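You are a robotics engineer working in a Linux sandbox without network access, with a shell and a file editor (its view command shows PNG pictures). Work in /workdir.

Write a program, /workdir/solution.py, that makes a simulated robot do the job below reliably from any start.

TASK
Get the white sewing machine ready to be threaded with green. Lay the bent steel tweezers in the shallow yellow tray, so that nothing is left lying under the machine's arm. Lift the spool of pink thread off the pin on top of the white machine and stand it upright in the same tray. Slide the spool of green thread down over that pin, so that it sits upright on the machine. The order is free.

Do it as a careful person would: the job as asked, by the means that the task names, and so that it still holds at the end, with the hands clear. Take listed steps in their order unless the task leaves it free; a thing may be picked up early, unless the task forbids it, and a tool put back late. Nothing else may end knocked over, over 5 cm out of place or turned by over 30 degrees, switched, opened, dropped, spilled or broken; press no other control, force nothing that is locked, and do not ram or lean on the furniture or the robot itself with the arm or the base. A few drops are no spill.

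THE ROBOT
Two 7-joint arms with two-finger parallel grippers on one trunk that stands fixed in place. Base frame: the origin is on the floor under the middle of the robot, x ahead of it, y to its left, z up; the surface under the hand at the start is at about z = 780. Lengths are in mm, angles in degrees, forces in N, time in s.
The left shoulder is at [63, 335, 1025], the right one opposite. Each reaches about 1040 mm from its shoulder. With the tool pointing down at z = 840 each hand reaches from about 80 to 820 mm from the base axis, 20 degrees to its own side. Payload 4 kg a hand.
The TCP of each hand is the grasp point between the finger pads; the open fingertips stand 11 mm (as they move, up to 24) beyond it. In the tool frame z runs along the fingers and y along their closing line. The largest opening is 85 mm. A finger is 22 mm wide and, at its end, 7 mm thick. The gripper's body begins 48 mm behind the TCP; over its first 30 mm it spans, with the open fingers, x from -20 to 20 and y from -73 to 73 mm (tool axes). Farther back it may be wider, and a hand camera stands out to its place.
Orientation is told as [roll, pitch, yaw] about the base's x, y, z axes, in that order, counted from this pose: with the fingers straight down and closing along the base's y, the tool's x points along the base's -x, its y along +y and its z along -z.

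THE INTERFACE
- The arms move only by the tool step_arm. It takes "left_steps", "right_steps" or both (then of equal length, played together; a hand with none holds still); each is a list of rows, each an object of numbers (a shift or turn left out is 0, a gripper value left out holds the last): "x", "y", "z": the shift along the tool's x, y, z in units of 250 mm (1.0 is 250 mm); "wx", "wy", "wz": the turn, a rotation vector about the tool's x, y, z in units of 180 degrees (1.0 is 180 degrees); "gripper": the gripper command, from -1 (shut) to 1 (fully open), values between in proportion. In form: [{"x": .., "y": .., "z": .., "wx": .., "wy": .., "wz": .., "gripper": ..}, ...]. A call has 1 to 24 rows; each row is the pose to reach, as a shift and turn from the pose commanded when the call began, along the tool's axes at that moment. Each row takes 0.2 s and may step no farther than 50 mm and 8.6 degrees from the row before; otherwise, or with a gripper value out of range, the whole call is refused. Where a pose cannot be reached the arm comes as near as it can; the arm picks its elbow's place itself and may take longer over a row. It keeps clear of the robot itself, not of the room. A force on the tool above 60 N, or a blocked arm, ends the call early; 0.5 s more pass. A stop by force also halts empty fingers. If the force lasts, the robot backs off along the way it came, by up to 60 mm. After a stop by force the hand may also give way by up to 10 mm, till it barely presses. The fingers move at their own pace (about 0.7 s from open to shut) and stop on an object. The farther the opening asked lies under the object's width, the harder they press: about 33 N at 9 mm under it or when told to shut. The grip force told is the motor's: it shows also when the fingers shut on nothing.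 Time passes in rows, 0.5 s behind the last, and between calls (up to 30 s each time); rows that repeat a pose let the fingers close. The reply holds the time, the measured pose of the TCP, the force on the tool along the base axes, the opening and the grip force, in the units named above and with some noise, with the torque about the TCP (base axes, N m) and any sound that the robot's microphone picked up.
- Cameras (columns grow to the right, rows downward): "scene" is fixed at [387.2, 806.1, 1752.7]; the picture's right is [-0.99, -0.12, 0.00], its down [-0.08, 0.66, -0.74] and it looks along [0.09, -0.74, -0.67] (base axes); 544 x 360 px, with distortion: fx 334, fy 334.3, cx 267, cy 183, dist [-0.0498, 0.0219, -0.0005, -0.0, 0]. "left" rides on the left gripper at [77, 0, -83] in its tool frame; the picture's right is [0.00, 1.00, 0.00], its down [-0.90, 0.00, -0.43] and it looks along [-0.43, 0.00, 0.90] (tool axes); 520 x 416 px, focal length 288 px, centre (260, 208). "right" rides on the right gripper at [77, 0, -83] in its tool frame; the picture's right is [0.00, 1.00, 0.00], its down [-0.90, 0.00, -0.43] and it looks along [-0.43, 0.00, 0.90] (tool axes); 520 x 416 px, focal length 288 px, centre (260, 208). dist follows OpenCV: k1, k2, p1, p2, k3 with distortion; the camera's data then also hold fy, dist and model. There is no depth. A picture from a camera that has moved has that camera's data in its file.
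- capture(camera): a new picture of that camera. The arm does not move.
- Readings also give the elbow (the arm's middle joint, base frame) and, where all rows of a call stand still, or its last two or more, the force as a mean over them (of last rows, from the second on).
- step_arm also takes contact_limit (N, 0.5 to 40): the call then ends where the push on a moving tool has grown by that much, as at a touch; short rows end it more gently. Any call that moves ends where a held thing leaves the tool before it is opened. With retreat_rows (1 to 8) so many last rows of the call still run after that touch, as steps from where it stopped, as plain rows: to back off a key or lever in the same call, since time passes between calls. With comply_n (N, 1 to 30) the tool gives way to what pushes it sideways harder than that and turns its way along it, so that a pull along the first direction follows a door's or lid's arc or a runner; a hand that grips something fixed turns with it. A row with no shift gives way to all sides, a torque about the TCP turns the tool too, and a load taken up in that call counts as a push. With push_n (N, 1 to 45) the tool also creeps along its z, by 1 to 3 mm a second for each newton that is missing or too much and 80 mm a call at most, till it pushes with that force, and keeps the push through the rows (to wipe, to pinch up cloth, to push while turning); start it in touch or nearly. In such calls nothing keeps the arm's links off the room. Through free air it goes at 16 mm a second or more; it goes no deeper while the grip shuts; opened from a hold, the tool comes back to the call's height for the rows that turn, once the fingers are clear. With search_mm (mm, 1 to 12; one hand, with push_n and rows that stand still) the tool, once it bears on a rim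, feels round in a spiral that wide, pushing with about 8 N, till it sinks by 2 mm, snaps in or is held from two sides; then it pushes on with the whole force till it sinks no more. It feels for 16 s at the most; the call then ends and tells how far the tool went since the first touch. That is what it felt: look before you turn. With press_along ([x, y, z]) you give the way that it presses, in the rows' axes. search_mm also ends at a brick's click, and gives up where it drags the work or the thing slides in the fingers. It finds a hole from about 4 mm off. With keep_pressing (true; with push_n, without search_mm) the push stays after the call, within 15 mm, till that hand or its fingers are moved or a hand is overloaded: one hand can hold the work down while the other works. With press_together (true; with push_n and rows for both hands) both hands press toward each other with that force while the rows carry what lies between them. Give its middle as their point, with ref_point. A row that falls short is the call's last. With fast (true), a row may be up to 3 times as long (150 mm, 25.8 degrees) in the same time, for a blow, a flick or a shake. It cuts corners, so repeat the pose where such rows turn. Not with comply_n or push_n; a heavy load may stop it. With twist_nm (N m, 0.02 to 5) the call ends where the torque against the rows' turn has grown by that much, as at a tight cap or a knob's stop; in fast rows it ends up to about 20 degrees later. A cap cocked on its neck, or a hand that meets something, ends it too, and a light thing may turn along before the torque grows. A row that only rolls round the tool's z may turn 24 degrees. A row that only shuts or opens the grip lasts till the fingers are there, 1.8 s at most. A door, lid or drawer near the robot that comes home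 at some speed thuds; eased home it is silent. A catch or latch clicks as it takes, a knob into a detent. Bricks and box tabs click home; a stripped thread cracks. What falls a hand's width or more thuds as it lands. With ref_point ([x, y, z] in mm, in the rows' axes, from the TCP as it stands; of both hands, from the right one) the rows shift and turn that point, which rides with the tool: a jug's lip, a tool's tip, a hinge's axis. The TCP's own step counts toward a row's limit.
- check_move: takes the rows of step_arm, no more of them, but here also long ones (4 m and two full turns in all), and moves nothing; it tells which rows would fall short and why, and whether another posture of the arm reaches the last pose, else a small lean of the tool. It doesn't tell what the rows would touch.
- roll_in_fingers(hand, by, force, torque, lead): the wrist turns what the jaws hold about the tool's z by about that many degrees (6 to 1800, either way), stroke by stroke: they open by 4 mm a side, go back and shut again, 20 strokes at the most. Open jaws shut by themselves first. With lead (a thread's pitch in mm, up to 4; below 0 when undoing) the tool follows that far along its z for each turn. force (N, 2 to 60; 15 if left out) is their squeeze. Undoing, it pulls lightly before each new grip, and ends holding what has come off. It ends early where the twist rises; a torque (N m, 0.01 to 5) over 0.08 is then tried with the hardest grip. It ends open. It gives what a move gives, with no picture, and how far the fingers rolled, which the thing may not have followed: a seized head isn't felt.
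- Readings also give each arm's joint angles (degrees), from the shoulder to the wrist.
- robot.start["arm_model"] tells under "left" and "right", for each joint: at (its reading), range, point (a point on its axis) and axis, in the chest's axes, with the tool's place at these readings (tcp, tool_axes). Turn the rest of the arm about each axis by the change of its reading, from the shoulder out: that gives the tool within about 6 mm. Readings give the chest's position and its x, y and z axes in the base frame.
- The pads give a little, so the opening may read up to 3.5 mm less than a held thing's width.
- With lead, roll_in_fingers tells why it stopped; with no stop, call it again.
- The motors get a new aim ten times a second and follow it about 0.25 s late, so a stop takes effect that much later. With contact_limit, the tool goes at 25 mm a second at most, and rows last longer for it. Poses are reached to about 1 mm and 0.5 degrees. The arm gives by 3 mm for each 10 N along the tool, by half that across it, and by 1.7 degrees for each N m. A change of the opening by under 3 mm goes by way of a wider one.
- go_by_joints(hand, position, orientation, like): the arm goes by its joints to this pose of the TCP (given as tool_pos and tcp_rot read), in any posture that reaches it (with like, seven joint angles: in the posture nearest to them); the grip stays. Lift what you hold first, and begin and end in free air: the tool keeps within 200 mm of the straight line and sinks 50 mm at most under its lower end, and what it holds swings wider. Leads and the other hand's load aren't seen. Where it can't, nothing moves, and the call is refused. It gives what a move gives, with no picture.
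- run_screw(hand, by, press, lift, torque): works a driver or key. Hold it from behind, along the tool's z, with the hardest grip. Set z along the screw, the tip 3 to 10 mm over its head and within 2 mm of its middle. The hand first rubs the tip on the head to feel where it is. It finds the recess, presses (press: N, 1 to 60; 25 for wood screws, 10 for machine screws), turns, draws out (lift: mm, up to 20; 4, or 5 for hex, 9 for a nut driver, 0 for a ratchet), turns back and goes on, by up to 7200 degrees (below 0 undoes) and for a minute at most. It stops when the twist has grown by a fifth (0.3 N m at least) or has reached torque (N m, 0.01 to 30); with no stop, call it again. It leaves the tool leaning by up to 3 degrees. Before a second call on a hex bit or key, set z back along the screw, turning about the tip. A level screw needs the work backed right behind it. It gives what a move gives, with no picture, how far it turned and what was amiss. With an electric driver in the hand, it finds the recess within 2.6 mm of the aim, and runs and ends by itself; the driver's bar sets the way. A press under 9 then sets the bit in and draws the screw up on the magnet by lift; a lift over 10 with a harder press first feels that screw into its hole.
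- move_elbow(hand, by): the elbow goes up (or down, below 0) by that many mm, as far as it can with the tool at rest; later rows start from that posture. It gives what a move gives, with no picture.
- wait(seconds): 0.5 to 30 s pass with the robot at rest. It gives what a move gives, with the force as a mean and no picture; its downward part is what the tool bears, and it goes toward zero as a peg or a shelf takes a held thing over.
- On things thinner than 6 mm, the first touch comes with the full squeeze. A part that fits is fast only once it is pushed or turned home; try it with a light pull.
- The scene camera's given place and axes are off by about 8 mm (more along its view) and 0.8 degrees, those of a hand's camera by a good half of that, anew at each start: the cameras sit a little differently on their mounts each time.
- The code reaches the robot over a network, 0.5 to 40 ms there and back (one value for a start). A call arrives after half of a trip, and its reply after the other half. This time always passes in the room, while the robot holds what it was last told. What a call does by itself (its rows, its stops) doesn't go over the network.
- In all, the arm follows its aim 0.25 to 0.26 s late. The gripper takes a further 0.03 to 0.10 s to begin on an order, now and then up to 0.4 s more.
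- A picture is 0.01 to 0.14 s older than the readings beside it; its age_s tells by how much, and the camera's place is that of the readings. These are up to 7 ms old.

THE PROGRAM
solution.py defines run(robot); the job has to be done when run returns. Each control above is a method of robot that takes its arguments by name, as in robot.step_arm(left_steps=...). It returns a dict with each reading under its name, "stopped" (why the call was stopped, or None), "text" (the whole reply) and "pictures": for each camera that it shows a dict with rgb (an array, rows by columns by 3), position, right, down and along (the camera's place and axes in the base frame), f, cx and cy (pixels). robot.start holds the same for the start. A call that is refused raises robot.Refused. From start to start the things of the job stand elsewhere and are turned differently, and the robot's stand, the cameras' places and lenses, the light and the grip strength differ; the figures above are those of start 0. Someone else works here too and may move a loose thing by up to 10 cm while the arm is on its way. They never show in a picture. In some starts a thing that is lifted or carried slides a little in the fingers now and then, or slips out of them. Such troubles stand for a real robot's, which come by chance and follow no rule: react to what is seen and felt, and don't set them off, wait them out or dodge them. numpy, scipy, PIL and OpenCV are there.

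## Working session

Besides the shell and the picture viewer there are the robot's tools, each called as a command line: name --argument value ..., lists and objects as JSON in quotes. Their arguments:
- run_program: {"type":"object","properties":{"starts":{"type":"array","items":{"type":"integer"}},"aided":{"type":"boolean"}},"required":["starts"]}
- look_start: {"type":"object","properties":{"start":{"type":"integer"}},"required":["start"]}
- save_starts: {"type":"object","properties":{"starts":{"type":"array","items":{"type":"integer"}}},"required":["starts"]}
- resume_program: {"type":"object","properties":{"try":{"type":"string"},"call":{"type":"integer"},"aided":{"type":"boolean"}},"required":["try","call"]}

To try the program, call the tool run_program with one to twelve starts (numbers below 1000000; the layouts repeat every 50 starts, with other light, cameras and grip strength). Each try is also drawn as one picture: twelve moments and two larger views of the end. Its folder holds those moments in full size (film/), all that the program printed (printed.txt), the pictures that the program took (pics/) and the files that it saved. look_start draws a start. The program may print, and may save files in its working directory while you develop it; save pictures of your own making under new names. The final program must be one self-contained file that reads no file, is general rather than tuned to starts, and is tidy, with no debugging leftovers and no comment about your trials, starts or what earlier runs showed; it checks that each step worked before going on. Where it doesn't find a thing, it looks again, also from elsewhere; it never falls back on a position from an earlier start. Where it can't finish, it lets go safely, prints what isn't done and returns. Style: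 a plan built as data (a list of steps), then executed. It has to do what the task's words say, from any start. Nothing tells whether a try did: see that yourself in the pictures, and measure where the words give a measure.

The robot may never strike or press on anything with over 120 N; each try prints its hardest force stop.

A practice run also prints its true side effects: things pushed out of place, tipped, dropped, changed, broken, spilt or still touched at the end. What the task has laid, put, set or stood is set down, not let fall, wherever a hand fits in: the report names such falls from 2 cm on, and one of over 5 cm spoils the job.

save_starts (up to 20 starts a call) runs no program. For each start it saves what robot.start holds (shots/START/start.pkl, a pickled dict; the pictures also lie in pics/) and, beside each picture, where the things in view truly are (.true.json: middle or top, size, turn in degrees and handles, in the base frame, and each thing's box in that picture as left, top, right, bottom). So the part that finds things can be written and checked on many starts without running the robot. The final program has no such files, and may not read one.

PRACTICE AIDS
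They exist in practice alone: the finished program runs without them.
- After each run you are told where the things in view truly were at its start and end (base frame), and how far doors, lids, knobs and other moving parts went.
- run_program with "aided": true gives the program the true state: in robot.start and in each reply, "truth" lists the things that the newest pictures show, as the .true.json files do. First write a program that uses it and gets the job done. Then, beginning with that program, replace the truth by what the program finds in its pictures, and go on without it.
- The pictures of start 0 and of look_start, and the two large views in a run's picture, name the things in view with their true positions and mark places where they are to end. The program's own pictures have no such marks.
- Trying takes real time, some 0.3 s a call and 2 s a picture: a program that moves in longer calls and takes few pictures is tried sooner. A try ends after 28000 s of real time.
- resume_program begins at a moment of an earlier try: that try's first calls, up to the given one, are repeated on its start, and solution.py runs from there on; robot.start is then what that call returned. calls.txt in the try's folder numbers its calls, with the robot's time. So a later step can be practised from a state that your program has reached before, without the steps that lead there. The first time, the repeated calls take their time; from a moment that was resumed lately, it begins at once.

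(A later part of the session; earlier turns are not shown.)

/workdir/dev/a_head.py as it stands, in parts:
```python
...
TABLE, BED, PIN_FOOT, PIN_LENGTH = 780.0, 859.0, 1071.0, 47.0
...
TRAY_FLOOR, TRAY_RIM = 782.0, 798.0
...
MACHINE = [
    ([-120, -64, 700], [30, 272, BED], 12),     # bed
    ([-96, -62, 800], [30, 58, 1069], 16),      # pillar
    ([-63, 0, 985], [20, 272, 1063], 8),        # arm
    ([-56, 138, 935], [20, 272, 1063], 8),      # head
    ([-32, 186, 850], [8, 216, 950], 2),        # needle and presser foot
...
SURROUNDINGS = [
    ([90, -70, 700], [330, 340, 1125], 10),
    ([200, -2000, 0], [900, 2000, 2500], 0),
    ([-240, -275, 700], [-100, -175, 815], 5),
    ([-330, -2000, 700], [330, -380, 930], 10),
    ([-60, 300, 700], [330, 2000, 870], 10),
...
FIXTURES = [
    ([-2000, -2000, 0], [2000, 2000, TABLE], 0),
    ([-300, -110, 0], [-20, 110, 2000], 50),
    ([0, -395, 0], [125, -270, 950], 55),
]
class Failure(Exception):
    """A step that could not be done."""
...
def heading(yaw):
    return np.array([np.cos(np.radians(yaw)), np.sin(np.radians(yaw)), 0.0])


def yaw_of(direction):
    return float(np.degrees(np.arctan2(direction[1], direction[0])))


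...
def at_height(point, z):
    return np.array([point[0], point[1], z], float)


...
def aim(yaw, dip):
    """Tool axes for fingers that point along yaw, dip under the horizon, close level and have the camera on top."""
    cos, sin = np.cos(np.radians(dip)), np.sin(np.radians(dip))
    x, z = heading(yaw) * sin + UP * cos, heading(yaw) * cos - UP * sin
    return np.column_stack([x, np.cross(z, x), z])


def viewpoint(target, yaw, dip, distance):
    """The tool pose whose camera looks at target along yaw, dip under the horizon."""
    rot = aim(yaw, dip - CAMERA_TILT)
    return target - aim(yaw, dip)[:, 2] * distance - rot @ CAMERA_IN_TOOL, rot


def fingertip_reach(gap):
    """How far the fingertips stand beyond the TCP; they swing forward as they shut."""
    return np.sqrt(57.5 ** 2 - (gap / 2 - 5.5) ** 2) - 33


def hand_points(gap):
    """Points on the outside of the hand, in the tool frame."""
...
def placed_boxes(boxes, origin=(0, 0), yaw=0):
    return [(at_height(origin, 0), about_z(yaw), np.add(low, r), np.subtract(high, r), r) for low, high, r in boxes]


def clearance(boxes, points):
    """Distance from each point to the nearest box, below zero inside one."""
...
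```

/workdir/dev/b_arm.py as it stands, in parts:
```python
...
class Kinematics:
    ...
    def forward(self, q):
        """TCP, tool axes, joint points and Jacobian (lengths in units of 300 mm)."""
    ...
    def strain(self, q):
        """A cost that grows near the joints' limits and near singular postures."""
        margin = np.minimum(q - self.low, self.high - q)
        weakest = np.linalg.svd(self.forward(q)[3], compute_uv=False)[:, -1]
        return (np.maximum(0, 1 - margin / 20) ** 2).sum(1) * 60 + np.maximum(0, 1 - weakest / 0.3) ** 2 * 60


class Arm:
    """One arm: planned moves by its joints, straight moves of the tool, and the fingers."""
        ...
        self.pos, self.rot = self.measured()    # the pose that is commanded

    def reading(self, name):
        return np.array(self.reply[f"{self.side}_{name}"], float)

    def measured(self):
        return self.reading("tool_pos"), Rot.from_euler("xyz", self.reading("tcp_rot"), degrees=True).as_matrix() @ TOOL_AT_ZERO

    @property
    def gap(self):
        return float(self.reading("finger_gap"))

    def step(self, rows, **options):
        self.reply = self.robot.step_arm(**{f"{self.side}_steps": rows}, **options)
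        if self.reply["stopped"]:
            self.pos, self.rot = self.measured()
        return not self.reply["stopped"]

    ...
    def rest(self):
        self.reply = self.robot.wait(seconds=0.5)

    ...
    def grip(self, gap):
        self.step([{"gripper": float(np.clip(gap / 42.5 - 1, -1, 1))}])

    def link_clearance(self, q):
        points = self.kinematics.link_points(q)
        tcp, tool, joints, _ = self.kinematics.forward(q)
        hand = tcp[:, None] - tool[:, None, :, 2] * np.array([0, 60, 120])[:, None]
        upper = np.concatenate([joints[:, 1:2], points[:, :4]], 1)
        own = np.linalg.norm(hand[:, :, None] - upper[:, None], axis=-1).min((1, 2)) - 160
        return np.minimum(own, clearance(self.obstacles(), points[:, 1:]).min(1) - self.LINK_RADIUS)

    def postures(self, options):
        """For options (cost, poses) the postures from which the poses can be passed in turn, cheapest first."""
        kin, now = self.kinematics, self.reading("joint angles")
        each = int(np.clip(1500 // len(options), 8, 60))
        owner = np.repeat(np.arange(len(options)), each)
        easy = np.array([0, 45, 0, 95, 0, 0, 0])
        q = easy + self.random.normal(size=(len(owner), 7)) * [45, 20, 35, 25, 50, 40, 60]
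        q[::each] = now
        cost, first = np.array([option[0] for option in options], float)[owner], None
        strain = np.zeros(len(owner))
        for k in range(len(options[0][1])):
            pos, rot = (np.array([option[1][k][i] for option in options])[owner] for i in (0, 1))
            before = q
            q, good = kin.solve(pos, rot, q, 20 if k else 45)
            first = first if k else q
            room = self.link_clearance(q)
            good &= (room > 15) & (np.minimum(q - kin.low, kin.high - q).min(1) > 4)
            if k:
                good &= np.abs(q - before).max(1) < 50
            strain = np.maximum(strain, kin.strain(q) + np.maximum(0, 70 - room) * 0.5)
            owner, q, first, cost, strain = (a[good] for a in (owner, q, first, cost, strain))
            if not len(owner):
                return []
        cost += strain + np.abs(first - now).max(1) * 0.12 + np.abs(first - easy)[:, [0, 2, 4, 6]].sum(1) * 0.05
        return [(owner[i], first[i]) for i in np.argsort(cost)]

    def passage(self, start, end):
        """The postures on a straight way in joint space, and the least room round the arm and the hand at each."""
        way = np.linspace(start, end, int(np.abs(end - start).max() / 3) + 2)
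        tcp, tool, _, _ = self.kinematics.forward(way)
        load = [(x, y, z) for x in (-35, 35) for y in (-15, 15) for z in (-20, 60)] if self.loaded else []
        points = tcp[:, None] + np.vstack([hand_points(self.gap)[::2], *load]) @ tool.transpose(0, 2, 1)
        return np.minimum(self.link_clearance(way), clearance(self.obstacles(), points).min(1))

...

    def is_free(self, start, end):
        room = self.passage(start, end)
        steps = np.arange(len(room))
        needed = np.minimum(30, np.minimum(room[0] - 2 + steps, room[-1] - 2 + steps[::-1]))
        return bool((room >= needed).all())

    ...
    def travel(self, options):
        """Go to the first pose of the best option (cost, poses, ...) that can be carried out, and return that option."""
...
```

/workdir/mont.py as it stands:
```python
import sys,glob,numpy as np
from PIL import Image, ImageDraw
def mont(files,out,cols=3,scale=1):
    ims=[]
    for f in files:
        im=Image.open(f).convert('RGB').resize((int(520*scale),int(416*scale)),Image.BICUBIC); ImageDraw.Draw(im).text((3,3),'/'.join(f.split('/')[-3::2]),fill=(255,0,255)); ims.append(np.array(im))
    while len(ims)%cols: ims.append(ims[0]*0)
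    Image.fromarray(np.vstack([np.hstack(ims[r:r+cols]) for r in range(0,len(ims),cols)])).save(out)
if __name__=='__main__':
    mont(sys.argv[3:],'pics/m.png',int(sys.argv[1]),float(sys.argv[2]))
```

View /workdir/pics/m.png

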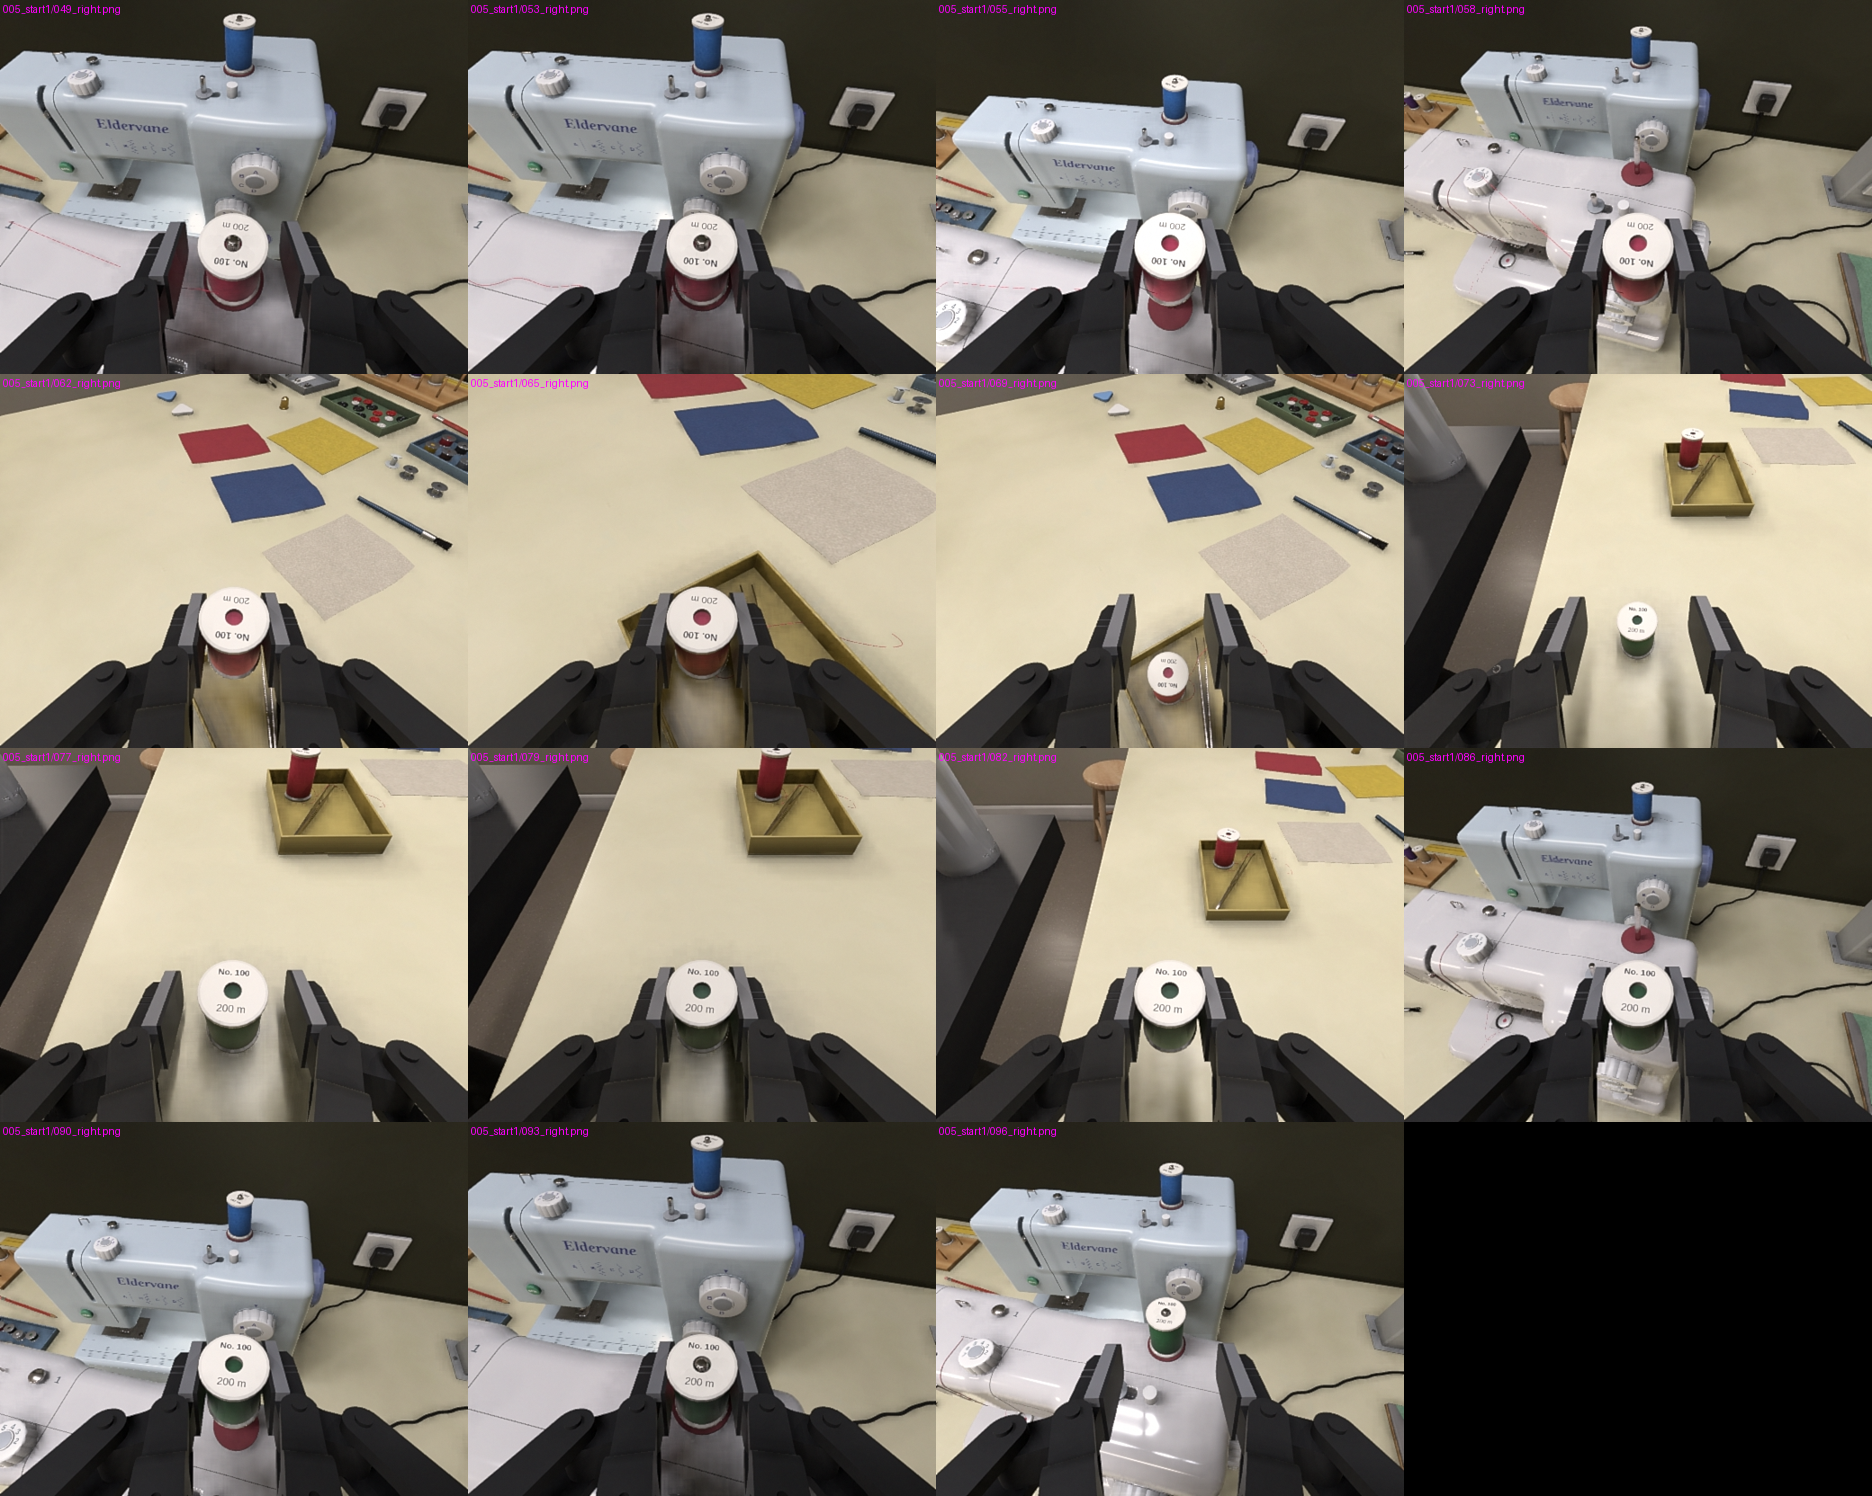

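```bash
cd /workdir; tail -16 runs/007_start1/calls.txt | tr '\n' ';'; ls runs/007_start1/film; python3 mont.py 4 0.8 $(ls runs/007_start1/pics/*.png | tail -n 4)
```

```text
58 78.1 s step_arm;59 78.2 s capture;60 79.7 s step_arm;61 79.7 s capture;62 83.1 s go_by_joints;63 85.8 s go_by_joints;64 85.8 s capture;65 87.3 s step_arm;66 88.4 s wait;67 89.9 s step_arm;68 89.9 s capture;69 91.5 s step_arm;70 91.5 s capture;71 92.6 s step_arm;72 94.1 s step_arm;73 94.1 s capture;00_0s.png
01_6s.png
02_17s.png
03_24s.png
04_37s.png
05_43s.png
06_55s.png
07_61s.png
08_73s.png
09_80s.png
10_91s.png
11_94s.png
```

View /workdir/runs/007_start1/film.png

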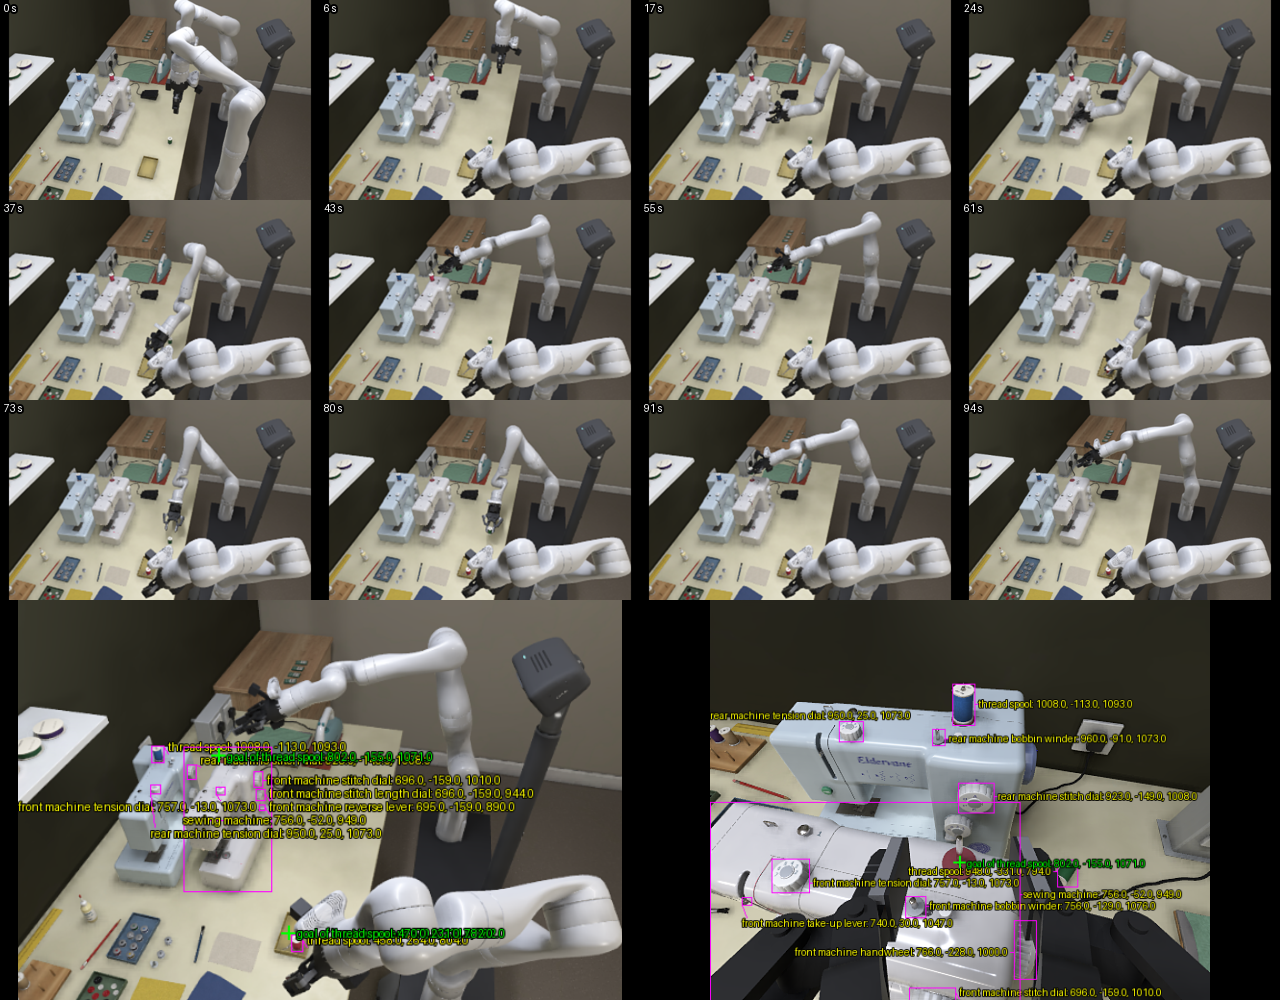

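```bash
cd /workdir; cat > dev/e5.py <<'E'
def run(robot):
    np.set_printoptions(precision=0,suppress=True,linewidth=170)
    import pickle
    s=robot.start
    print(list(s.keys())[-6:])
    pin=np.array([802,-155,1071.])
    boxes=placed_boxes(FIXTURES)+placed_boxes(MACHINE+SURROUNDINGS,pin)
    R=Arm(robot,'right',lambda:boxes)
    sw=R.swing
    def swing(goal,pose=None):
        now=R.reading('joint angles'); print('swing',now,goal); print(R.passage(now,goal)); print(R.kinematics.forward(np.linspace(now,goal,5))[0]-pin)
        r=sw(goal,pose); print('got',R.reading('joint angles'),R.reply['stopped'],R.reply['clock']); 
        print([(o['centre'],o['now']) for o in robot.capture(camera='right')['truth'] if o['name']=='front machine stitch length dial'])
        return r
    R.swing=swing
    yaw=yaw_of(pin-[63,-335,0]); rot=aim(yaw,28); g=np.array([0,0,6.])
    p=pin+[0,0,28]-rot@g
    R.travel([(0,[(p+[0,0,60]-heading(yaw)*100,rot),(p+[0,0,60],rot),(p,rot)])])
E
cat dev/a_head.py dev/b_arm.py dev/e5.py > solution.py
```

```text
(no output)
```

resume_program --try "007_start1" --call 61 --aided true

```text
start 1: the program ran to its end; ended at 88 s after 7 calls; force stops 0; side effects: spool green is still touched; picture: runs/008_start1/film.png
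truly, at the start (base frame, mm): bent tweezers middle [768.0, -26.0, 865.0], turned 62.0 degrees; empty parts tray top [470.0, 230.0, 782.0], turned -90.0 degrees; thread spool middle [802.0, -155.0, 1093.0], turned 96.0 degrees; thread spool middle [386.0, 22.0, 801.0], turned -5.0 degrees; front machine spool pin top [802.0, -155.0, 1071.0], turned -90.0 degrees; front machine stitch dial middle [696.0, -158.0, 1010.0], turned to 0.0 degrees (shut 0.0, open 180.0); front machine bobbin winder middle [756.0, -128.0, 1076.0], slid to 0.0 (shut 0.0, open 10.0)
truly, at the end (base frame, mm): bent tweezers middle [470.0, 228.0, 787.0], turned 58.0 degrees; empty parts tray top [470.0, 231.0, 782.0], turned -90.0 degrees; thread spool middle [458.0, 263.0, 804.0], turned 144.0 degrees; thread spool middle [705.0, -179.0, 1153.0], turned -82.0 degrees; front machine spool pin top [802.0, -155.0, 1071.0], turned -90.0 degrees; front machine bobbin winder middle [756.0, -128.0, 1076.0], slid to 0.0 (shut 0.0, open 10.0); front machine stitch dial middle [696.0, -158.0, 1010.0], turned to 0.0 degrees (shut 0.0, open 180.0); front machine handwheel middle [766.0, -228.0, 1000.0], turned to -0.0 degrees (shut 0.0, open 360.0); front machine tension dial middle [758.0, -12.0, 1073.0], turned to 80.0 degrees (shut 0.0, open 200.0); front machine stitch length dial middle [696.0, -158.0, 944.0], turned to 40.0 degrees (shut 0.0, open 120.0); front machine take-up lever middle [741.0, 31.0, 1047.0], slid to 0.0 (shut 0.0, open 46.0); front machine reverse lever middle [695.0, -158.0, 890.0], slid to -0.0 (shut 0.0, open 13.0); rear machine stitch dial middle [923.0, -149.0, 1008.0], turned to 0.0 degrees (shut 0.0, open 180.0); sewing machine middle [757.0, -52.0, 949.0], turned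 -90.0 degrees; rear machine bobbin winder middle [960.0, -91.0, 1073.0], slid to 0.0 (shut 0.0, open 10.0); thread spool middle [1008.0, -113.0, 1093.0], turned 65.0 degrees
truly, parts that move: front machine stitch dial turns from 0 (shut) to 180 (open) degrees: 0 at the start, 0 to 0 on the way, 0 at the end; front machine bobbin winder slides from 0 (shut) to 10 (open) mm: 0 at the start, 0 to 0 on the way, 0 at the end; front machine take-up lever slides from 0 (shut) to 46 (open) mm: 0 at the start, 0 to 0 on the way, 0 at the end; front machine tension dial turns from 0 (shut) to 200 (open) degrees: 80 at the start, 80 to 80 on the way, 80 at the end; front machine presser foot slides from 0 (shut) to 9 (open) mm: -0 at the start, -0 to -0 on the way, -0 at the end; tweezers leg turns from 0 (shut) to 3 (open) degrees: -0 at the start, -0 to 3.1 on the way, -0 at the end; front machine stitch length dial turns from 0 (shut) to 120 (open) degrees: 40 at the start, 40 to 40 on the way, 40 at the end; front machine reverse lever slides from 0 (shut) to 13 (open) mm: -0 at the start, -0 to -0 on the way, -0 at the end
['chest position', 'chest axes', 'taken', 'truth', 'pictures', 'arm_model']
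swing [  4.  40. -12. 128.  86. -53. -14.] [-91. -26. -40. 109.  70. -82. -83.]
[ 61.  84. 108. 132. 156. 157. 148. 142. 138. 134. 126. 127. 133. 144. 158. 174. 190. 190. 191. 191. 188. 173. 158. 142. 127. 112.  98.  85.  73.  63.  55.  51.  49.]
[[-415.  170. -171.]
 [-277.   66.   13.]
 [-249.  -50.  188.]
 [-279. -100.  312.]
 [-282.  -86.  354.]]
swing [  4.  40. -12. 128.  86. -53. -14.] [-44.   7. -26. 118.  78. -67. -48.]
[ 61.  84. 108. 132. 156. 157. 148. 142. 138. 134. 126. 127. 133. 144. 158. 174. 190.]
[[-415.  170. -171.]
 [-332.  126.  -81.]
 [-277.   66.   13.]
 [-251.    3.  105.]
 [-249.  -50.  188.]]
got [-41.   7. -24. 118.  78. -68. -49.] None 81.6
[([696.0, -158.0, 944.0], 40.0)]
swing [-41.   7. -24. 118.  78. -68. -49.] [-91. -26. -40. 109.  70. -82. -83.]
[190. 190. 191. 191. 191. 177. 162. 148. 133. 119. 105.  92.  80.  70.  61.  54.  50.  49.]
[[-249.  -51.  189.]
 [-263.  -86.  261.]
 [-281. -101.  315.]
 [-290.  -98.  346.]
 [-282.  -86.  354.]]
got [-84. -23. -38. 109.  72. -77. -81.] None 84.4
[]
got [-84. -23. -38. 109.  72. -77. -81.] None 84.4
[]
swing [-84. -23. -38. 109.  72. -77. -81.] [-127.  -71.  -54.   99.   60.  -91. -123.]
[ 45.  36.  33.  35.  42.  54.  67.  77.  89. 100. 108. 118. 129. 121.  88.  56.  23.]
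[[-282.  -87.  354.]
 [-265.  -38.  344.]
 [-221.   -1.  294.]
 [-161.    6.  208.]
 [-102.  -25.   91.]]
got [-125.  -67.  -58.   99.   64.  -86. -121.] None 87.6
[([696.0, -158.0, 944.0], 40.0)]
```

```bash
cd /workdir
python3 - <<'E'
s=open('dev/b_arm.py').read()
old=s[s.index("    def is_free"):s.index("    def swing")]
new='''    def is_free(self, *postures):
        """Whether the way keeps 35 mm of room; near its two ends it may be as tight as they are."""
        room = np.concatenate([self.passage(a, b) for a, b in zip(postures, postures[1:])])
        steps = np.arange(len(room))
        needed = np.minimum(35, np.minimum(room[0] - 2 + steps, room[-1] - 2 + steps[::-1]))
        return bool((room >= needed).all())

    def route(self, goal):
        """Postures that lead to the goal with room to spare, or None."""
        now = self.reading("joint angles")
        if self.is_free(now, goal):
            return [goal]
        share = self.random.uniform(0, 1, (600, 1))
        vias = now + (goal - now) * share + self.random.normal(size=(600, 7)) * self.random.uniform(4, 30, (600, 1))
        vias = np.clip(vias, self.kinematics.low + 5, self.kinematics.high - 5)
        vias = vias[self.room(vias) > 60]
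        length = np.linalg.norm(vias - now, axis=1) + np.linalg.norm(vias - goal, axis=1)
        return next(([via, goal] for via in vias[np.argsort(length)[:120:2]] if self.is_free(now, via, goal)), None)

'''
s=s.replace(old,new)
old=s[s.index("    def passage"):s.index("    @property\n    def loaded")]
new='''    def room(self, q):
        """The least room round the arm, the hand and what it may hold, in each posture."""
        tcp, tool, _, _ = self.kinematics.forward(q)
        load = [(x, y, z) for x in (-30, 30) for y in (-15, 15) for z in (-20, 60)] if self.loaded else []
        points = tcp[:, None] + np.vstack([hand_points(self.gap)[::2], *load]) @ tool.transpose(0, 2, 1)
        return np.minimum(self.link_clearance(q), clearance(self.obstacles(), points).min(1))

'''
s=s.replace(old,new)
s=s.replace("""        room = np.concatenate([self.passage(a, b) for a, b in zip(postures, postures[1:])])
""","""        legs = [np.linspace(a, b, int(np.abs(b - a).max() / 2) + 2) for a, b in zip(postures, postures[1:])]
        room = self.room(np.vstack(legs))
""")
s=s.replace("np.maximum(0, 1 - weakest / 0.3) ** 2 * 60","np.maximum(0, 1 - weakest / 0.2) ** 2 * 30")
s=s.replace("np.abs(first - now).max(1) * 0.12 + np.abs(first - easy)[:, [0, 2, 4, 6]].sum(1) * 0.05","np.abs(first - now).max(1) * 0.1 + np.abs(first - easy) @ [0.03, 0.1, 0.08, 0, 0.06, 0, 0.06]")
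open('dev/b_arm.py','w').write(s)
E
cat > dev/e6.py <<'E'
import pickle
def truth(r,name):
    return [o for o in r['truth'] if o['name']==name]
def run(robot):
    np.set_printoptions(precision=1,suppress=True,linewidth=170)
    s=robot.start; LOG=[]; W={}
    def upd(r):
        for o in r['truth']:
            n=o['name']
            if n=='bent tweezers': W['tw']=o
            if n=='empty parts tray': W['tray']=o
            if n=='front machine spool pin': W['pin']=o
    upd(s); pin=np.array(W['pin']['top'])
    def spools(r): return [o for o in truth(r,'thread spool') if o['centre'][0]<pin[0]+100 and o['centre'][1]<pin[1]+560]
    green=np.array([o['centre'] for o in spools(s) if o['centre'][2]<900][0])
    boxes=placed_boxes(FIXTURES)+placed_boxes(MACHINE+SURROUNDINGS,pin)
    L=Arm(robot,'left',lambda:boxes[:2]); R=Arm(robot,'right',lambda:boxes)
    def look(tag):
        R.rest()
        r=robot.capture(camera='right'); upd(r); R.reply=r
        LOG.append(dict(tag=tag,pic=r['pictures']['right'],truth=r['truth'],pose=R.measured(),cmd=(R.pos,R.rot),gap=R.gap,q=R.reading('joint angles'),clock=r['clock']))
        pickle.dump(LOG,open('log.pkl','wb'))
        return r
    def go(o):
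        r=R.travel(o)
        if r is None: print('no travel',LOG[-1]['tag'],R.reply['stopped']); raise Failure()
        return r
    def line(*a,**k):
        if not R.line(*a,**k) and 'contact_limit' not in k: print(LOG[-1]['tag'],R.reply['stopped'])
    try:
        L.travel([(0,[(np.array([300,620,1250.]),aim(-10,60))])])
        go([(0,[(np.array([385,-150,1300.]),aim(0,22))])]); look('v0')
        go([(abs(y-70)*.3,[viewpoint(at_height(pin,TABLE)+[-320,90,0],y,66,520)]) for y in range(20,100,10)]); look('table')
        go([(abs(y-15),[viewpoint(pin+[-40,90,-90],y,50,340)]) for y in range(-10,40,5)]); look('v1')
        R.grip(56)
        T=at_height(pin,BED)+[-63,71,0]+72*heading(62)
        rot=aim(0,25); corner=np.array([-11,0,fingertip_reach(56)])
        p=T-rot@corner
        go([(0,[(p+[-100,0,45],rot),(p+[0,0,16],rot),(p,rot)])]); look('pretw')
        if np.linalg.norm(np.array(W['tw']['centre'])-pin-[-34,130,-206])>5: print('tweezers moved',W['tw'],pin)
        line(p+[0,0,14]); line(p+[0,0,-3],stride=3,contact_limit=2); line(R.pos+[0,0,3]); R.grip(0)
        line(R.pos+[0,0,12],stride=8); line(R.pos+[-170,0,30]); look('twout')
        tray=np.array(W['tray']['top']); opts=[]
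        for yaw in(58,122):
            rot=aim(yaw,30); p=at_height(tray,TRAY_FLOOR)+6*heading(yaw)-rot@[-11,0,24.4]
            opts.append((-min(100,abs((green-tray)@heading(yaw+90))),[(p+[0,0,85]-heading(yaw)*110,rot),(p+[0,0,30],rot),(p,rot)]))
        o=go(opts); look('pretray'); d=np.array(W['tray']['top'])-tray
        if np.abs(d).max()>3: print('tray moved',d)
        tray=tray+d; p=o[1][2][0]+d; ty=yaw_of(o[1][0][1][:,2])
        line(p+[0,0,60]);line(p+[0,0,30]); look('overtray')
        line(p,stride=3,contact_limit=1.5); R.grip(18); line(R.pos+[0,0,60]); R.grip(85); line(R.pos+[0,0,50]-heading(ty)*110); look('twdone')
        yaw=yaw_of(pin-[63,-335,0]); g=np.array([0,0,6.]); opts=[]
        for dip in(30,26,23):
            rot=aim(yaw,dip); p=pin+[0,0,29]-rot@g
            opts.append((30-dip,[(p-rot[:,2]*80+[0,0,20],rot),(p,rot),(p+[0,0,58],rot)],dip))
        o=go(opts); dip=o[2]; p,rot=o[1][1]; look('prepink'); R.grip(46)
        line(p,stride=12); look('atpink'); R.grip(0); look('pinkheld')
        line(p+[0,0,58],stride=6); line(R.pos-heading(yaw)*70); look('pinbare'); line(R.pos-heading(yaw)*80)
        spot=at_height(tray,TRAY_FLOOR)+[-13 if ty<90 else 13,33,0]; opts=[]
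        for y in range(20,130,10):
            r2=aim(y,dip); q=spot+[0,0,29]-r2@g
            opts.append((-min(110,abs((green-spot)@heading(y+90))),[(q+[0,0,85]-heading(y)*100,r2),(q,r2)],y))
        o=go(opts); look('pretray2'); q=o[1][1][0]
        line(q+[0,0,60]); line(q+[0,0,25]); look('overtray2'); line(q-[0,0,4],stride=3,contact_limit=2)
        R.grip(36); line(R.pos+[0,0,70],stride=12); R.grip(85); line(R.pos+[0,0,40]-heading(o[2])*100); look('pinkdone')
        opts=[]
        for y in range(-180,180,10):
            r2=aim(y,dip); q=at_height(green,TABLE+29)-r2@g
            if clearance(boxes[1:]+placed_boxes([([-45,-65,700],[45,65,830],0)],tray),q+hand_points(50)@r2.T).min()>8: opts.append((0,[(q+[0,0,70]-heading(y)*70,r2),(q,r2)]))
        o=go(opts); r=look('pregreen'); R.grip(50)
        g2=min([np.array(x['centre']) for x in spools(r) if np.linalg.norm(np.array(x['centre'])[:2]-spot[:2])>20 and x['centre'][2]<900],key=lambda c:np.linalg.norm(c-green))
        if np.abs(g2-green).max()>3: print('green moved',g2-green)
        line(o[1][1][0]+(g2-green),stride=12); look('atgreen'); R.grip(0); line(R.pos+[0,0,90]); look('greenheld')
        go([(0,[(p+[0,0,58]-heading(yaw)*70,rot),(p+[0,0,58],rot),(p,rot)])]); look('prepin')
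        line(p+[0,0,53]); look('overpin')
        line(p-[0,0,3],stride=3,contact_limit=3); look('down')
        if R.pos[2]<p[2]+5: R.grip(46); line(R.pos-rot[:,2]*80+[0,0,20]); look('end')
        else: print('not seated')
    except Failure: pass
E
cat dev/a_head.py dev/b_arm.py dev/e6.py > solution.py
```

```text
(no output)
```

run_program --starts '[0,3,4,8,9,13]' --aided true

```text
start 0: the program crashed; ended at 17 s after 4 calls; force stops 0; side effects: none; picture: runs/009_start0/film.png
truly, at the start (base frame, mm): bent tweezers middle [818.0, 25.0, 865.0], turned 62.0 degrees; empty parts tray top [520.0, 280.0, 782.0], turned -90.0 degrees; thread spool middle [852.0, -105.0, 1093.0], turned 96.0 degrees; thread spool middle [352.0, 61.0, 801.0], turned 13.0 degrees; front machine spool pin top [852.0, -105.0, 1071.0], turned -90.0 degrees
truly, at the end (base frame, mm): bent tweezers middle [818.0, 25.0, 865.0], turned 62.0 degrees; empty parts tray top [520.0, 280.0, 782.0], turned -90.0 degrees; thread spool middle [852.0, -105.0, 1093.0], turned 96.0 degrees; thread spool middle [352.0, 61.0, 801.0], turned 13.0 degrees; front machine spool pin top [852.0, -105.0, 1071.0], turned -90.0 degrees
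Traceback (most recent call last):
  File "solution.py", line 366, in run
    go([(0,[(np.array([385,-150,1300.]),aim(0,22))])]); look('v0')
                                                        ~~~~^^^^^^
  File "solution.py", line 355, in look
    LOG.append(dict(tag=tag,pic=r['pictures']['right'],truth=r['truth'],pose=R.measured(),cmd=(R.pos,R.rot),gap=R.gap,q=R.reading('joint angles'),clock=r['clock']))
                                                                             ~~~~~~~~~~^^
  File "solution.py", line 200, in measured
    return self.reading("tool_pos"), Rot.from_euler("xyz", self.reading("tcp_rot"), degrees=True).as_matrix() @ TOOL_AT_ZERO
           ~~~~~~~~~~~~^^^^^^^^^^^^
  File "solution.py", line 197, in reading
    return np.array(self.reply[f"{self.side}_{name}"], float)
                    ~~~~~~~~~~^^^^^^^^^^^^^^^^^^^^^^^
KeyError: 'right_tool_pos'

start 3: the program crashed; ended at 16 s after 4 calls; force stops 0; side effects: none; picture: runs/009_start3/film.png
truly, at the start (base frame, mm): bent tweezers middle [718.0, -76.0, 865.0], turned 62.0 degrees; empty parts tray top [420.0, 180.0, 782.0], turned -90.0 degrees; thread spool middle [752.0, -205.0, 1093.0], turned 96.0 degrees; thread spool middle [457.0, -79.0, 801.0], turned 158.0 degrees; front machine spool pin top [752.0, -205.0, 1071.0], turned -90.0 degrees; front machine stitch dial middle [646.0, -208.0, 1010.0], turned to 0.0 degrees (shut 0.0, open 180.0); front machine bobbin winder middle [706.0, -178.0, 1076.0], slid to 0.0 (shut 0.0, open 10.0); front machine tension dial middle [708.0, -62.0, 1073.0], turned to 80.0 degrees (shut 0.0, open 200.0); front machine stitch length dial middle [646.0, -208.0, 944.0], turned to 40.0 degrees (shut 0.0, open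 120.0)
truly, at the end (base frame, mm): bent tweezers middle [718.0, -76.0, 865.0], turned 62.0 degrees; empty parts tray top [420.0, 180.0, 782.0], turned -90.0 degrees; thread spool middle [752.0, -205.0, 1093.0], turned 96.0 degrees; thread spool middle [457.0, -79.0, 801.0], turned 158.0 degrees; front machine spool pin top [752.0, -205.0, 1071.0], turned -90.0 degrees; front machine bobbin winder middle [706.0, -178.0, 1076.0], slid to 0.0 (shut 0.0, open 10.0); front machine stitch dial middle [646.0, -208.0, 1010.0], turned to 0.0 degrees (shut 0.0, open 180.0); front machine tension dial middle [708.0, -62.0, 1073.0], turned to 80.0 degrees (shut 0.0, open 200.0); front machine stitch length dial middle [646.0, -208.0, 944.0], turned to 40.0 degrees (shut 0.0, open 120.0)
truly, parts that move: front machine stitch dial turns from 0 (shut) to 180 (open) degrees: 0 at the start, 0 to 0 on the way, 0 at the end; front machine bobbin winder slides from 0 (shut) to 10 (open) mm: 0 at the start, 0 to 0 on the way, 0 at the end; front machine tension dial turns from 0 (shut) to 200 (open) degrees: 80 at the start, 80 to 80 on the way, 80 at the end; front machine stitch length dial turns from 0 (shut) to 120 (open) degrees: 40 at the start, 40 to 40 on the way, 40 at the end
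Traceback (most recent call last):
  File "solution.py", line 366, in run
    go([(0,[(np.array([385,-150,1300.]),aim(0,22))])]); look('v0')
                                                        ~~~~^^^^^^
  File "solution.py", line 355, in look
    LOG.append(dict(tag=tag,pic=r['pictures']['right'],truth=r['truth'],pose=R.measured(),cmd=(R.pos,R.rot),gap=R.gap,q=R.reading('joint angles'),clock=r['clock']))
                                                                             ~~~~~~~~~~^^
  File "solution.py", line 200, in measured
    return self.reading("tool_pos"), Rot.from_euler("xyz", self.reading("tcp_rot"), degrees=True).as_matrix() @ TOOL_AT_ZERO
           ~~~~~~~~~~~~^^^^^^^^^^^^
  File "solution.py", line 197, in reading
    return np.array(self.reply[f"{self.side}_{name}"], float)
                    ~~~~~~~~~~^^^^^^^^^^^^^^^^^^^^^^^
KeyError: 'right_tool_pos'

start 4: the program crashed; ended at 16 s after 4 calls; force stops 0; side effects: none; picture: runs/009_start4/film.png
truly, at the start (base frame, mm): bent tweezers middle [718.0, 25.0, 865.0], turned 62.0 degrees; empty parts tray top [420.0, 280.0, 782.0], turned -90.0 degrees; thread spool middle [752.0, -105.0, 1093.0], turned 96.0 degrees; thread spool middle [416.0, 146.0, 801.0], turned -130.0 degrees; front machine spool pin top [752.0, -105.0, 1071.0], turned -90.0 degrees; front machine stitch dial middle [646.0, -108.0, 1010.0], turned to 0.0 degrees (shut 0.0, open 180.0); sewing pedal middle [571.0, -330.0, 810.0], turned to -0.0 degrees (shut 0.0, open 10.0); front machine handwheel middle [716.0, -177.0, 1000.0], turned to -0.0 degrees (shut 0.0, open 360.0); foot control middle [580.0, -330.0, 791.0], turned -90.0 degrees; front machine stitch length dial middle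 [646.0, -108.0, 944.0], turned to 40.0 degrees (shut 0.0, open 120.0); front machine bobbin winder middle [706.0, -78.0, 1076.0], slid to 0.0 (shut 0.0, open 10.0); iron heat dial middle [555.0, -650.0, 865.0], turned to 0.0 degrees (shut 0.0, open 270.0)
truly, at the end (base frame, mm): bent tweezers middle [718.0, 25.0, 865.0], turned 62.0 degrees; empty parts tray top [420.0, 280.0, 782.0], turned -90.0 degrees; thread spool middle [752.0, -105.0, 1093.0], turned 96.0 degrees; thread spool middle [416.0, 146.0, 801.0], turned -130.0 degrees; front machine spool pin top [752.0, -105.0, 1071.0], turned -90.0 degrees; front machine stitch dial middle [646.0, -108.0, 1010.0], turned to 0.0 degrees (shut 0.0, open 180.0); front machine bobbin winder middle [706.0, -78.0, 1076.0], slid to 0.0 (shut 0.0, open 10.0); front machine tension dial middle [708.0, 38.0, 1073.0], turned to 80.0 degrees (shut 0.0, open 200.0); front machine stitch length dial middle [646.0, -108.0, 944.0], turned to 40.0 degrees (shut 0.0, open 120.0); front machine handwheel middle [716.0, -177.0, 1000.0], turned to -0.0 degrees (shut 0.0, open 360.0)
truly, parts that move: front machine stitch dial turns from 0 (shut) to 180 (open) degrees: 0 at the start, 0 to 0 on the way, 0 at the end; sewing pedal turns from 0 (shut) to 10 (open) degrees: -0 at the start, -0 to -0 on the way, -0 at the end; front machine handwheel turns from 0 (shut) to 360 (open) degrees: -0 at the start, -0 to -0 on the way, -0 at the end; front machine stitch length dial turns from 0 (shut) to 120 (open) degrees: 40 at the start, 40 to 40 on the way, 40 at the end; front machine bobbin winder slides from 0 (shut) to 10 (open) mm: 0 at the start, 0 to 0 on the way, 0 at the end; iron heat dial turns from 0 (shut) to 270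 (open) degrees: 0 at the start, 0 to 0 on the way, 0 at the end; front machine tension dial turns from 0 (shut) to 200 (open) degrees: 80 at the start, 80 to 80 on the way, 80 at the end
Traceback (most recent call last):
  File "solution.py", line 366, in run
    go([(0,[(np.array([385,-150,1300.]),aim(0,22))])]); look('v0')
                                                        ~~~~^^^^^^
  File "solution.py", line 355, in look
    LOG.append(dict(tag=tag,pic=r['pictures']['right'],truth=r['truth'],pose=R.measured(),cmd=(R.pos,R.rot),gap=R.gap,q=R.reading('joint angles'),clock=r['clock']))
                                                                             ~~~~~~~~~~^^
  File "solution.py", line 200, in measured
    return self.reading("tool_pos"), Rot.from_euler("xyz", self.reading("tcp_rot"), degrees=True).as_matrix() @ TOOL_AT_ZERO
           ~~~~~~~~~~~~^^^^^^^^^^^^
  File "solution.py", line 197, in reading
    return np.array(self.reply[f"{self.side}_{name}"], float)
                    ~~~~~~~~~~^^^^^^^^^^^^^^^^^^^^^^^
KeyError: 'right_tool_pos'

start 8: the program crashed; ended at 16 s after 4 calls; force stops 0; side effects: none; picture: runs/009_start8/film.png
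truly, at the start (base frame, mm): bent tweezers middle [718.0, -76.0, 865.0], turned 62.0 degrees; empty parts tray top [420.0, 180.0, 782.0], turned -90.0 degrees; thread spool middle [752.0, -205.0, 1093.0], turned 96.0 degrees; thread spool middle [380.0, -213.0, 801.0], turned -147.0 degrees; front machine spool pin top [752.0, -205.0, 1071.0], turned -90.0 degrees; front machine stitch dial middle [646.0, -208.0, 1010.0], turned to 0.0 degrees (shut 0.0, open 180.0); front machine bobbin winder middle [706.0, -178.0, 1076.0], slid to 0.0 (shut 0.0, open 10.0); front machine tension dial middle [708.0, -62.0, 1073.0], turned to 80.0 degrees (shut 0.0, open 200.0); front machine stitch length dial middle [646.0, -208.0, 944.0], turned to 40.0 degrees (shut 0.0, open 120.0)
truly, at the end (base frame, mm): bent tweezers middle [718.0, -76.0, 865.0], turned 62.0 degrees; empty parts tray top [420.0, 180.0, 782.0], turned -90.0 degrees; thread spool middle [752.0, -205.0, 1093.0], turned 96.0 degrees; thread spool middle [380.0, -213.0, 801.0], turned -147.0 degrees; front machine spool pin top [752.0, -205.0, 1071.0], turned -90.0 degrees; front machine bobbin winder middle [706.0, -178.0, 1076.0], slid to 0.0 (shut 0.0, open 10.0); front machine stitch dial middle [646.0, -208.0, 1010.0], turned to 0.0 degrees (shut 0.0, open 180.0); front machine tension dial middle [708.0, -62.0, 1073.0], turned to 80.0 degrees (shut 0.0, open 200.0); front machine stitch length dial middle [646.0, -208.0, 944.0], turned to 40.0 degrees (shut 0.0, open 120.0)
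truly, parts that move: front machine stitch dial turns from 0 (shut) to 180 (open) degrees: 0 at the start, 0 to 0 on the way, 0 at the end; front machine bobbin winder slides from 0 (shut) to 10 (open) mm: 0 at the start, 0 to 0 on the way, 0 at the end; front machine tension dial turns from 0 (shut) to 200 (open) degrees: 80 at the start, 80 to 80 on the way, 80 at the end; front machine stitch length dial turns from 0 (shut) to 120 (open) degrees: 40 at the start, 40 to 40 on the way, 40 at the end
Traceback (most recent call last):
  File "solution.py", line 366, in run
    go([(0,[(np.array([385,-150,1300.]),aim(0,22))])]); look('v0')
                                                        ~~~~^^^^^^
  File "solution.py", line 355, in look
    LOG.append(dict(tag=tag,pic=r['pictures']['right'],truth=r['truth'],pose=R.measured(),cmd=(R.pos,R.rot),gap=R.gap,q=R.reading('joint angles'),clock=r['clock']))
                                                                             ~~~~~~~~~~^^
  File "solution.py", line 200, in measured
    return self.reading("tool_pos"), Rot.from_euler("xyz", self.reading("tcp_rot"), degrees=True).as_matrix() @ TOOL_AT_ZERO
           ~~~~~~~~~~~~^^^^^^^^^^^^
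  File "solution.py", line 197, in reading
    return np.array(self.reply[f"{self.side}_{name}"], float)
                    ~~~~~~~~~~^^^^^^^^^^^^^^^^^^^^^^^
KeyError: 'right_tool_pos'

start 9: the program crashed; ended at 16 s after 4 calls; force stops 0; side effects: none; picture: runs/009_start9/film.png
truly, at the start (base frame, mm): bent tweezers middle [668.0, -26.0, 865.0], turned 62.0 degrees; empty parts tray top [370.0, 230.0, 782.0], turned -90.0 degrees; thread spool middle [702.0, -155.0, 1093.0], turned 96.0 degrees; thread spool middle [203.0, 87.0, 801.0], turned -93.0 degrees; front machine spool pin top [702.0, -155.0, 1071.0], turned -90.0 degrees; front machine bobbin winder middle [656.0, -128.0, 1076.0], slid to 0.0 (shut 0.0, open 10.0); front machine stitch dial middle [596.0, -158.0, 1010.0], turned to 0.0 degrees (shut 0.0, open 180.0); front machine tension dial middle [658.0, -12.0, 1073.0], turned to 80.0 degrees (shut 0.0, open 200.0); front machine stitch length dial middle [596.0, -158.0, 944.0], turned to 40.0 degrees (shut 0.0, open 120.0); front machine handwheel middle [666.0, -228.0, 1000.0], turned to -0.0 degrees (shut 0.0, open 360.0); front machine reverse lever middle [595.0, -158.0, 890.0], slid to -0.0 (shut 0.0, open 13.0)
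truly, at the end (base frame, mm): bent tweezers middle [668.0, -26.0, 865.0], turned 62.0 degrees; empty parts tray top [370.0, 230.0, 782.0], turned -90.0 degrees; thread spool middle [702.0, -155.0, 1093.0], turned 96.0 degrees; thread spool middle [203.0, 87.0, 801.0], turned -93.0 degrees; front machine spool pin top [702.0, -155.0, 1071.0], turned -90.0 degrees; front machine bobbin winder middle [656.0, -128.0, 1076.0], slid to 0.0 (shut 0.0, open 10.0); front machine stitch dial middle [596.0, -158.0, 1010.0], turned to 0.0 degrees (shut 0.0, open 180.0); front machine tension dial middle [658.0, -12.0, 1073.0], turned to 80.0 degrees (shut 0.0, open 200.0); front machine stitch length dial middle [596.0, -158.0, 944.0], turned to 40.0 degrees (shut 0.0, open 120.0); front machine handwheel middle [666.0, -228.0, 1000.0], turned to -0.0 degrees (shut 0.0, open 360.0)
truly, parts that move: front machine bobbin winder slides from 0 (shut) to 10 (open) mm: 0 at the start, 0 to 0 on the way, 0 at the end; front machine stitch dial turns from 0 (shut) to 180 (open) degrees: 0 at the start, 0 to 0 on the way, 0 at the end; front machine tension dial turns from 0 (shut) to 200 (open) degrees: 80 at the start, 80 to 80 on the way, 80 at the end; front machine stitch length dial turns from 0 (shut) to 120 (open) degrees: 40 at the start, 40 to 40 on the way, 40 at the end; front machine handwheel turns from 0 (shut) to 360 (open) degrees: -0 at the start, -0 to -0 on the way, -0 at the end; front machine reverse lever slides from 0 (shut) to 13 (open) mm: -0 at the start, -0 to -0 on the way, -0 at the end
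Traceback (most recent call last):
  File "solution.py", line 366, in run
    go([(0,[(np.array([385,-150,1300.]),aim(0,22))])]); look('v0')
                                                        ~~~~^^^^^^
  File "solution.py", line 355, in look
    LOG.append(dict(tag=tag,pic=r['pictures']['right'],truth=r['truth'],pose=R.measured(),cmd=(R.pos,R.rot),gap=R.gap,q=R.reading('joint angles'),clock=r['clock']))
                                                                             ~~~~~~~~~~^^
  File "solution.py", line 200, in measured
    return self.reading("tool_pos"), Rot.from_euler("xyz", self.reading("tcp_rot"), degrees=True).as_matrix() @ TOOL_AT_ZERO
           ~~~~~~~~~~~~^^^^^^^^^^^^
  File "solution.py", line 197, in reading
    return np.array(self.reply[f"{self.side}_{name}"], float)
                    ~~~~~~~~~~^^^^^^^^^^^^^^^^^^^^^^^
KeyError: 'right_tool_pos'

start 13: the program crashed; ended at 16 s after 4 calls; force stops 0; side effects: none; picture: runs/009_start13/film.png
truly, at the start (base frame, mm): bent tweezers middle [968.0, -25.0, 865.0], turned 62.0 degrees; empty parts tray top [670.0, 230.0, 782.0], turned -90.0 degrees; thread spool middle [1002.0, -155.0, 1093.0], turned 96.0 degrees; thread spool middle [655.0, -27.0, 801.0], turned -92.0 degrees; front machine spool pin top [1002.0, -155.0, 1071.0], turned -90.0 degrees
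truly, at the end (base frame, mm): bent tweezers middle [968.0, -25.0, 865.0], turned 62.0 degrees; empty parts tray top [670.0, 230.0, 782.0], turned -90.0 degrees; thread spool middle [1002.0, -155.0, 1093.0], turned 96.0 degrees; thread spool middle [655.0, -27.0, 801.0], turned -92.0 degrees; front machine spool pin top [1002.0, -155.0, 1071.0], turned -90.0 degrees
Traceback (most recent call last):
  File "solution.py", line 366, in run
    go([(0,[(np.array([385,-150,1300.]),aim(0,22))])]); look('v0')
                                                        ~~~~^^^^^^
  File "solution.py", line 355, in look
    LOG.append(dict(tag=tag,pic=r['pictures']['right'],truth=r['truth'],pose=R.measured(),cmd=(R.pos,R.rot),gap=R.gap,q=R.reading('joint angles'),clock=r['clock']))
                                                                             ~~~~~~~~~~^^
  File "solution.py", line 200, in measured
    return self.reading("tool_pos"), Rot.from_euler("xyz", self.reading("tcp_rot"), degrees=True).as_matrix() @ TOOL_AT_ZERO
           ~~~~~~~~~~~~^^^^^^^^^^^^
  File "solution.py", line 197, in reading
    return np.array(self.reply[f"{self.side}_{name}"], float)
                    ~~~~~~~~~~^^^^^^^^^^^^^^^^^^^^^^^
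KeyError: 'right_tool_pos'
```

```bash
cd /workdir; sed -i "s/upd(r); R.reply=r/upd(r)/; s/clock=r\['clock'\]/clock=R.reply['clock']/" dev/e6.py; cat dev/a_head.py dev/b_arm.py dev/e6.py > solution.py
```

```text
(no output)
```

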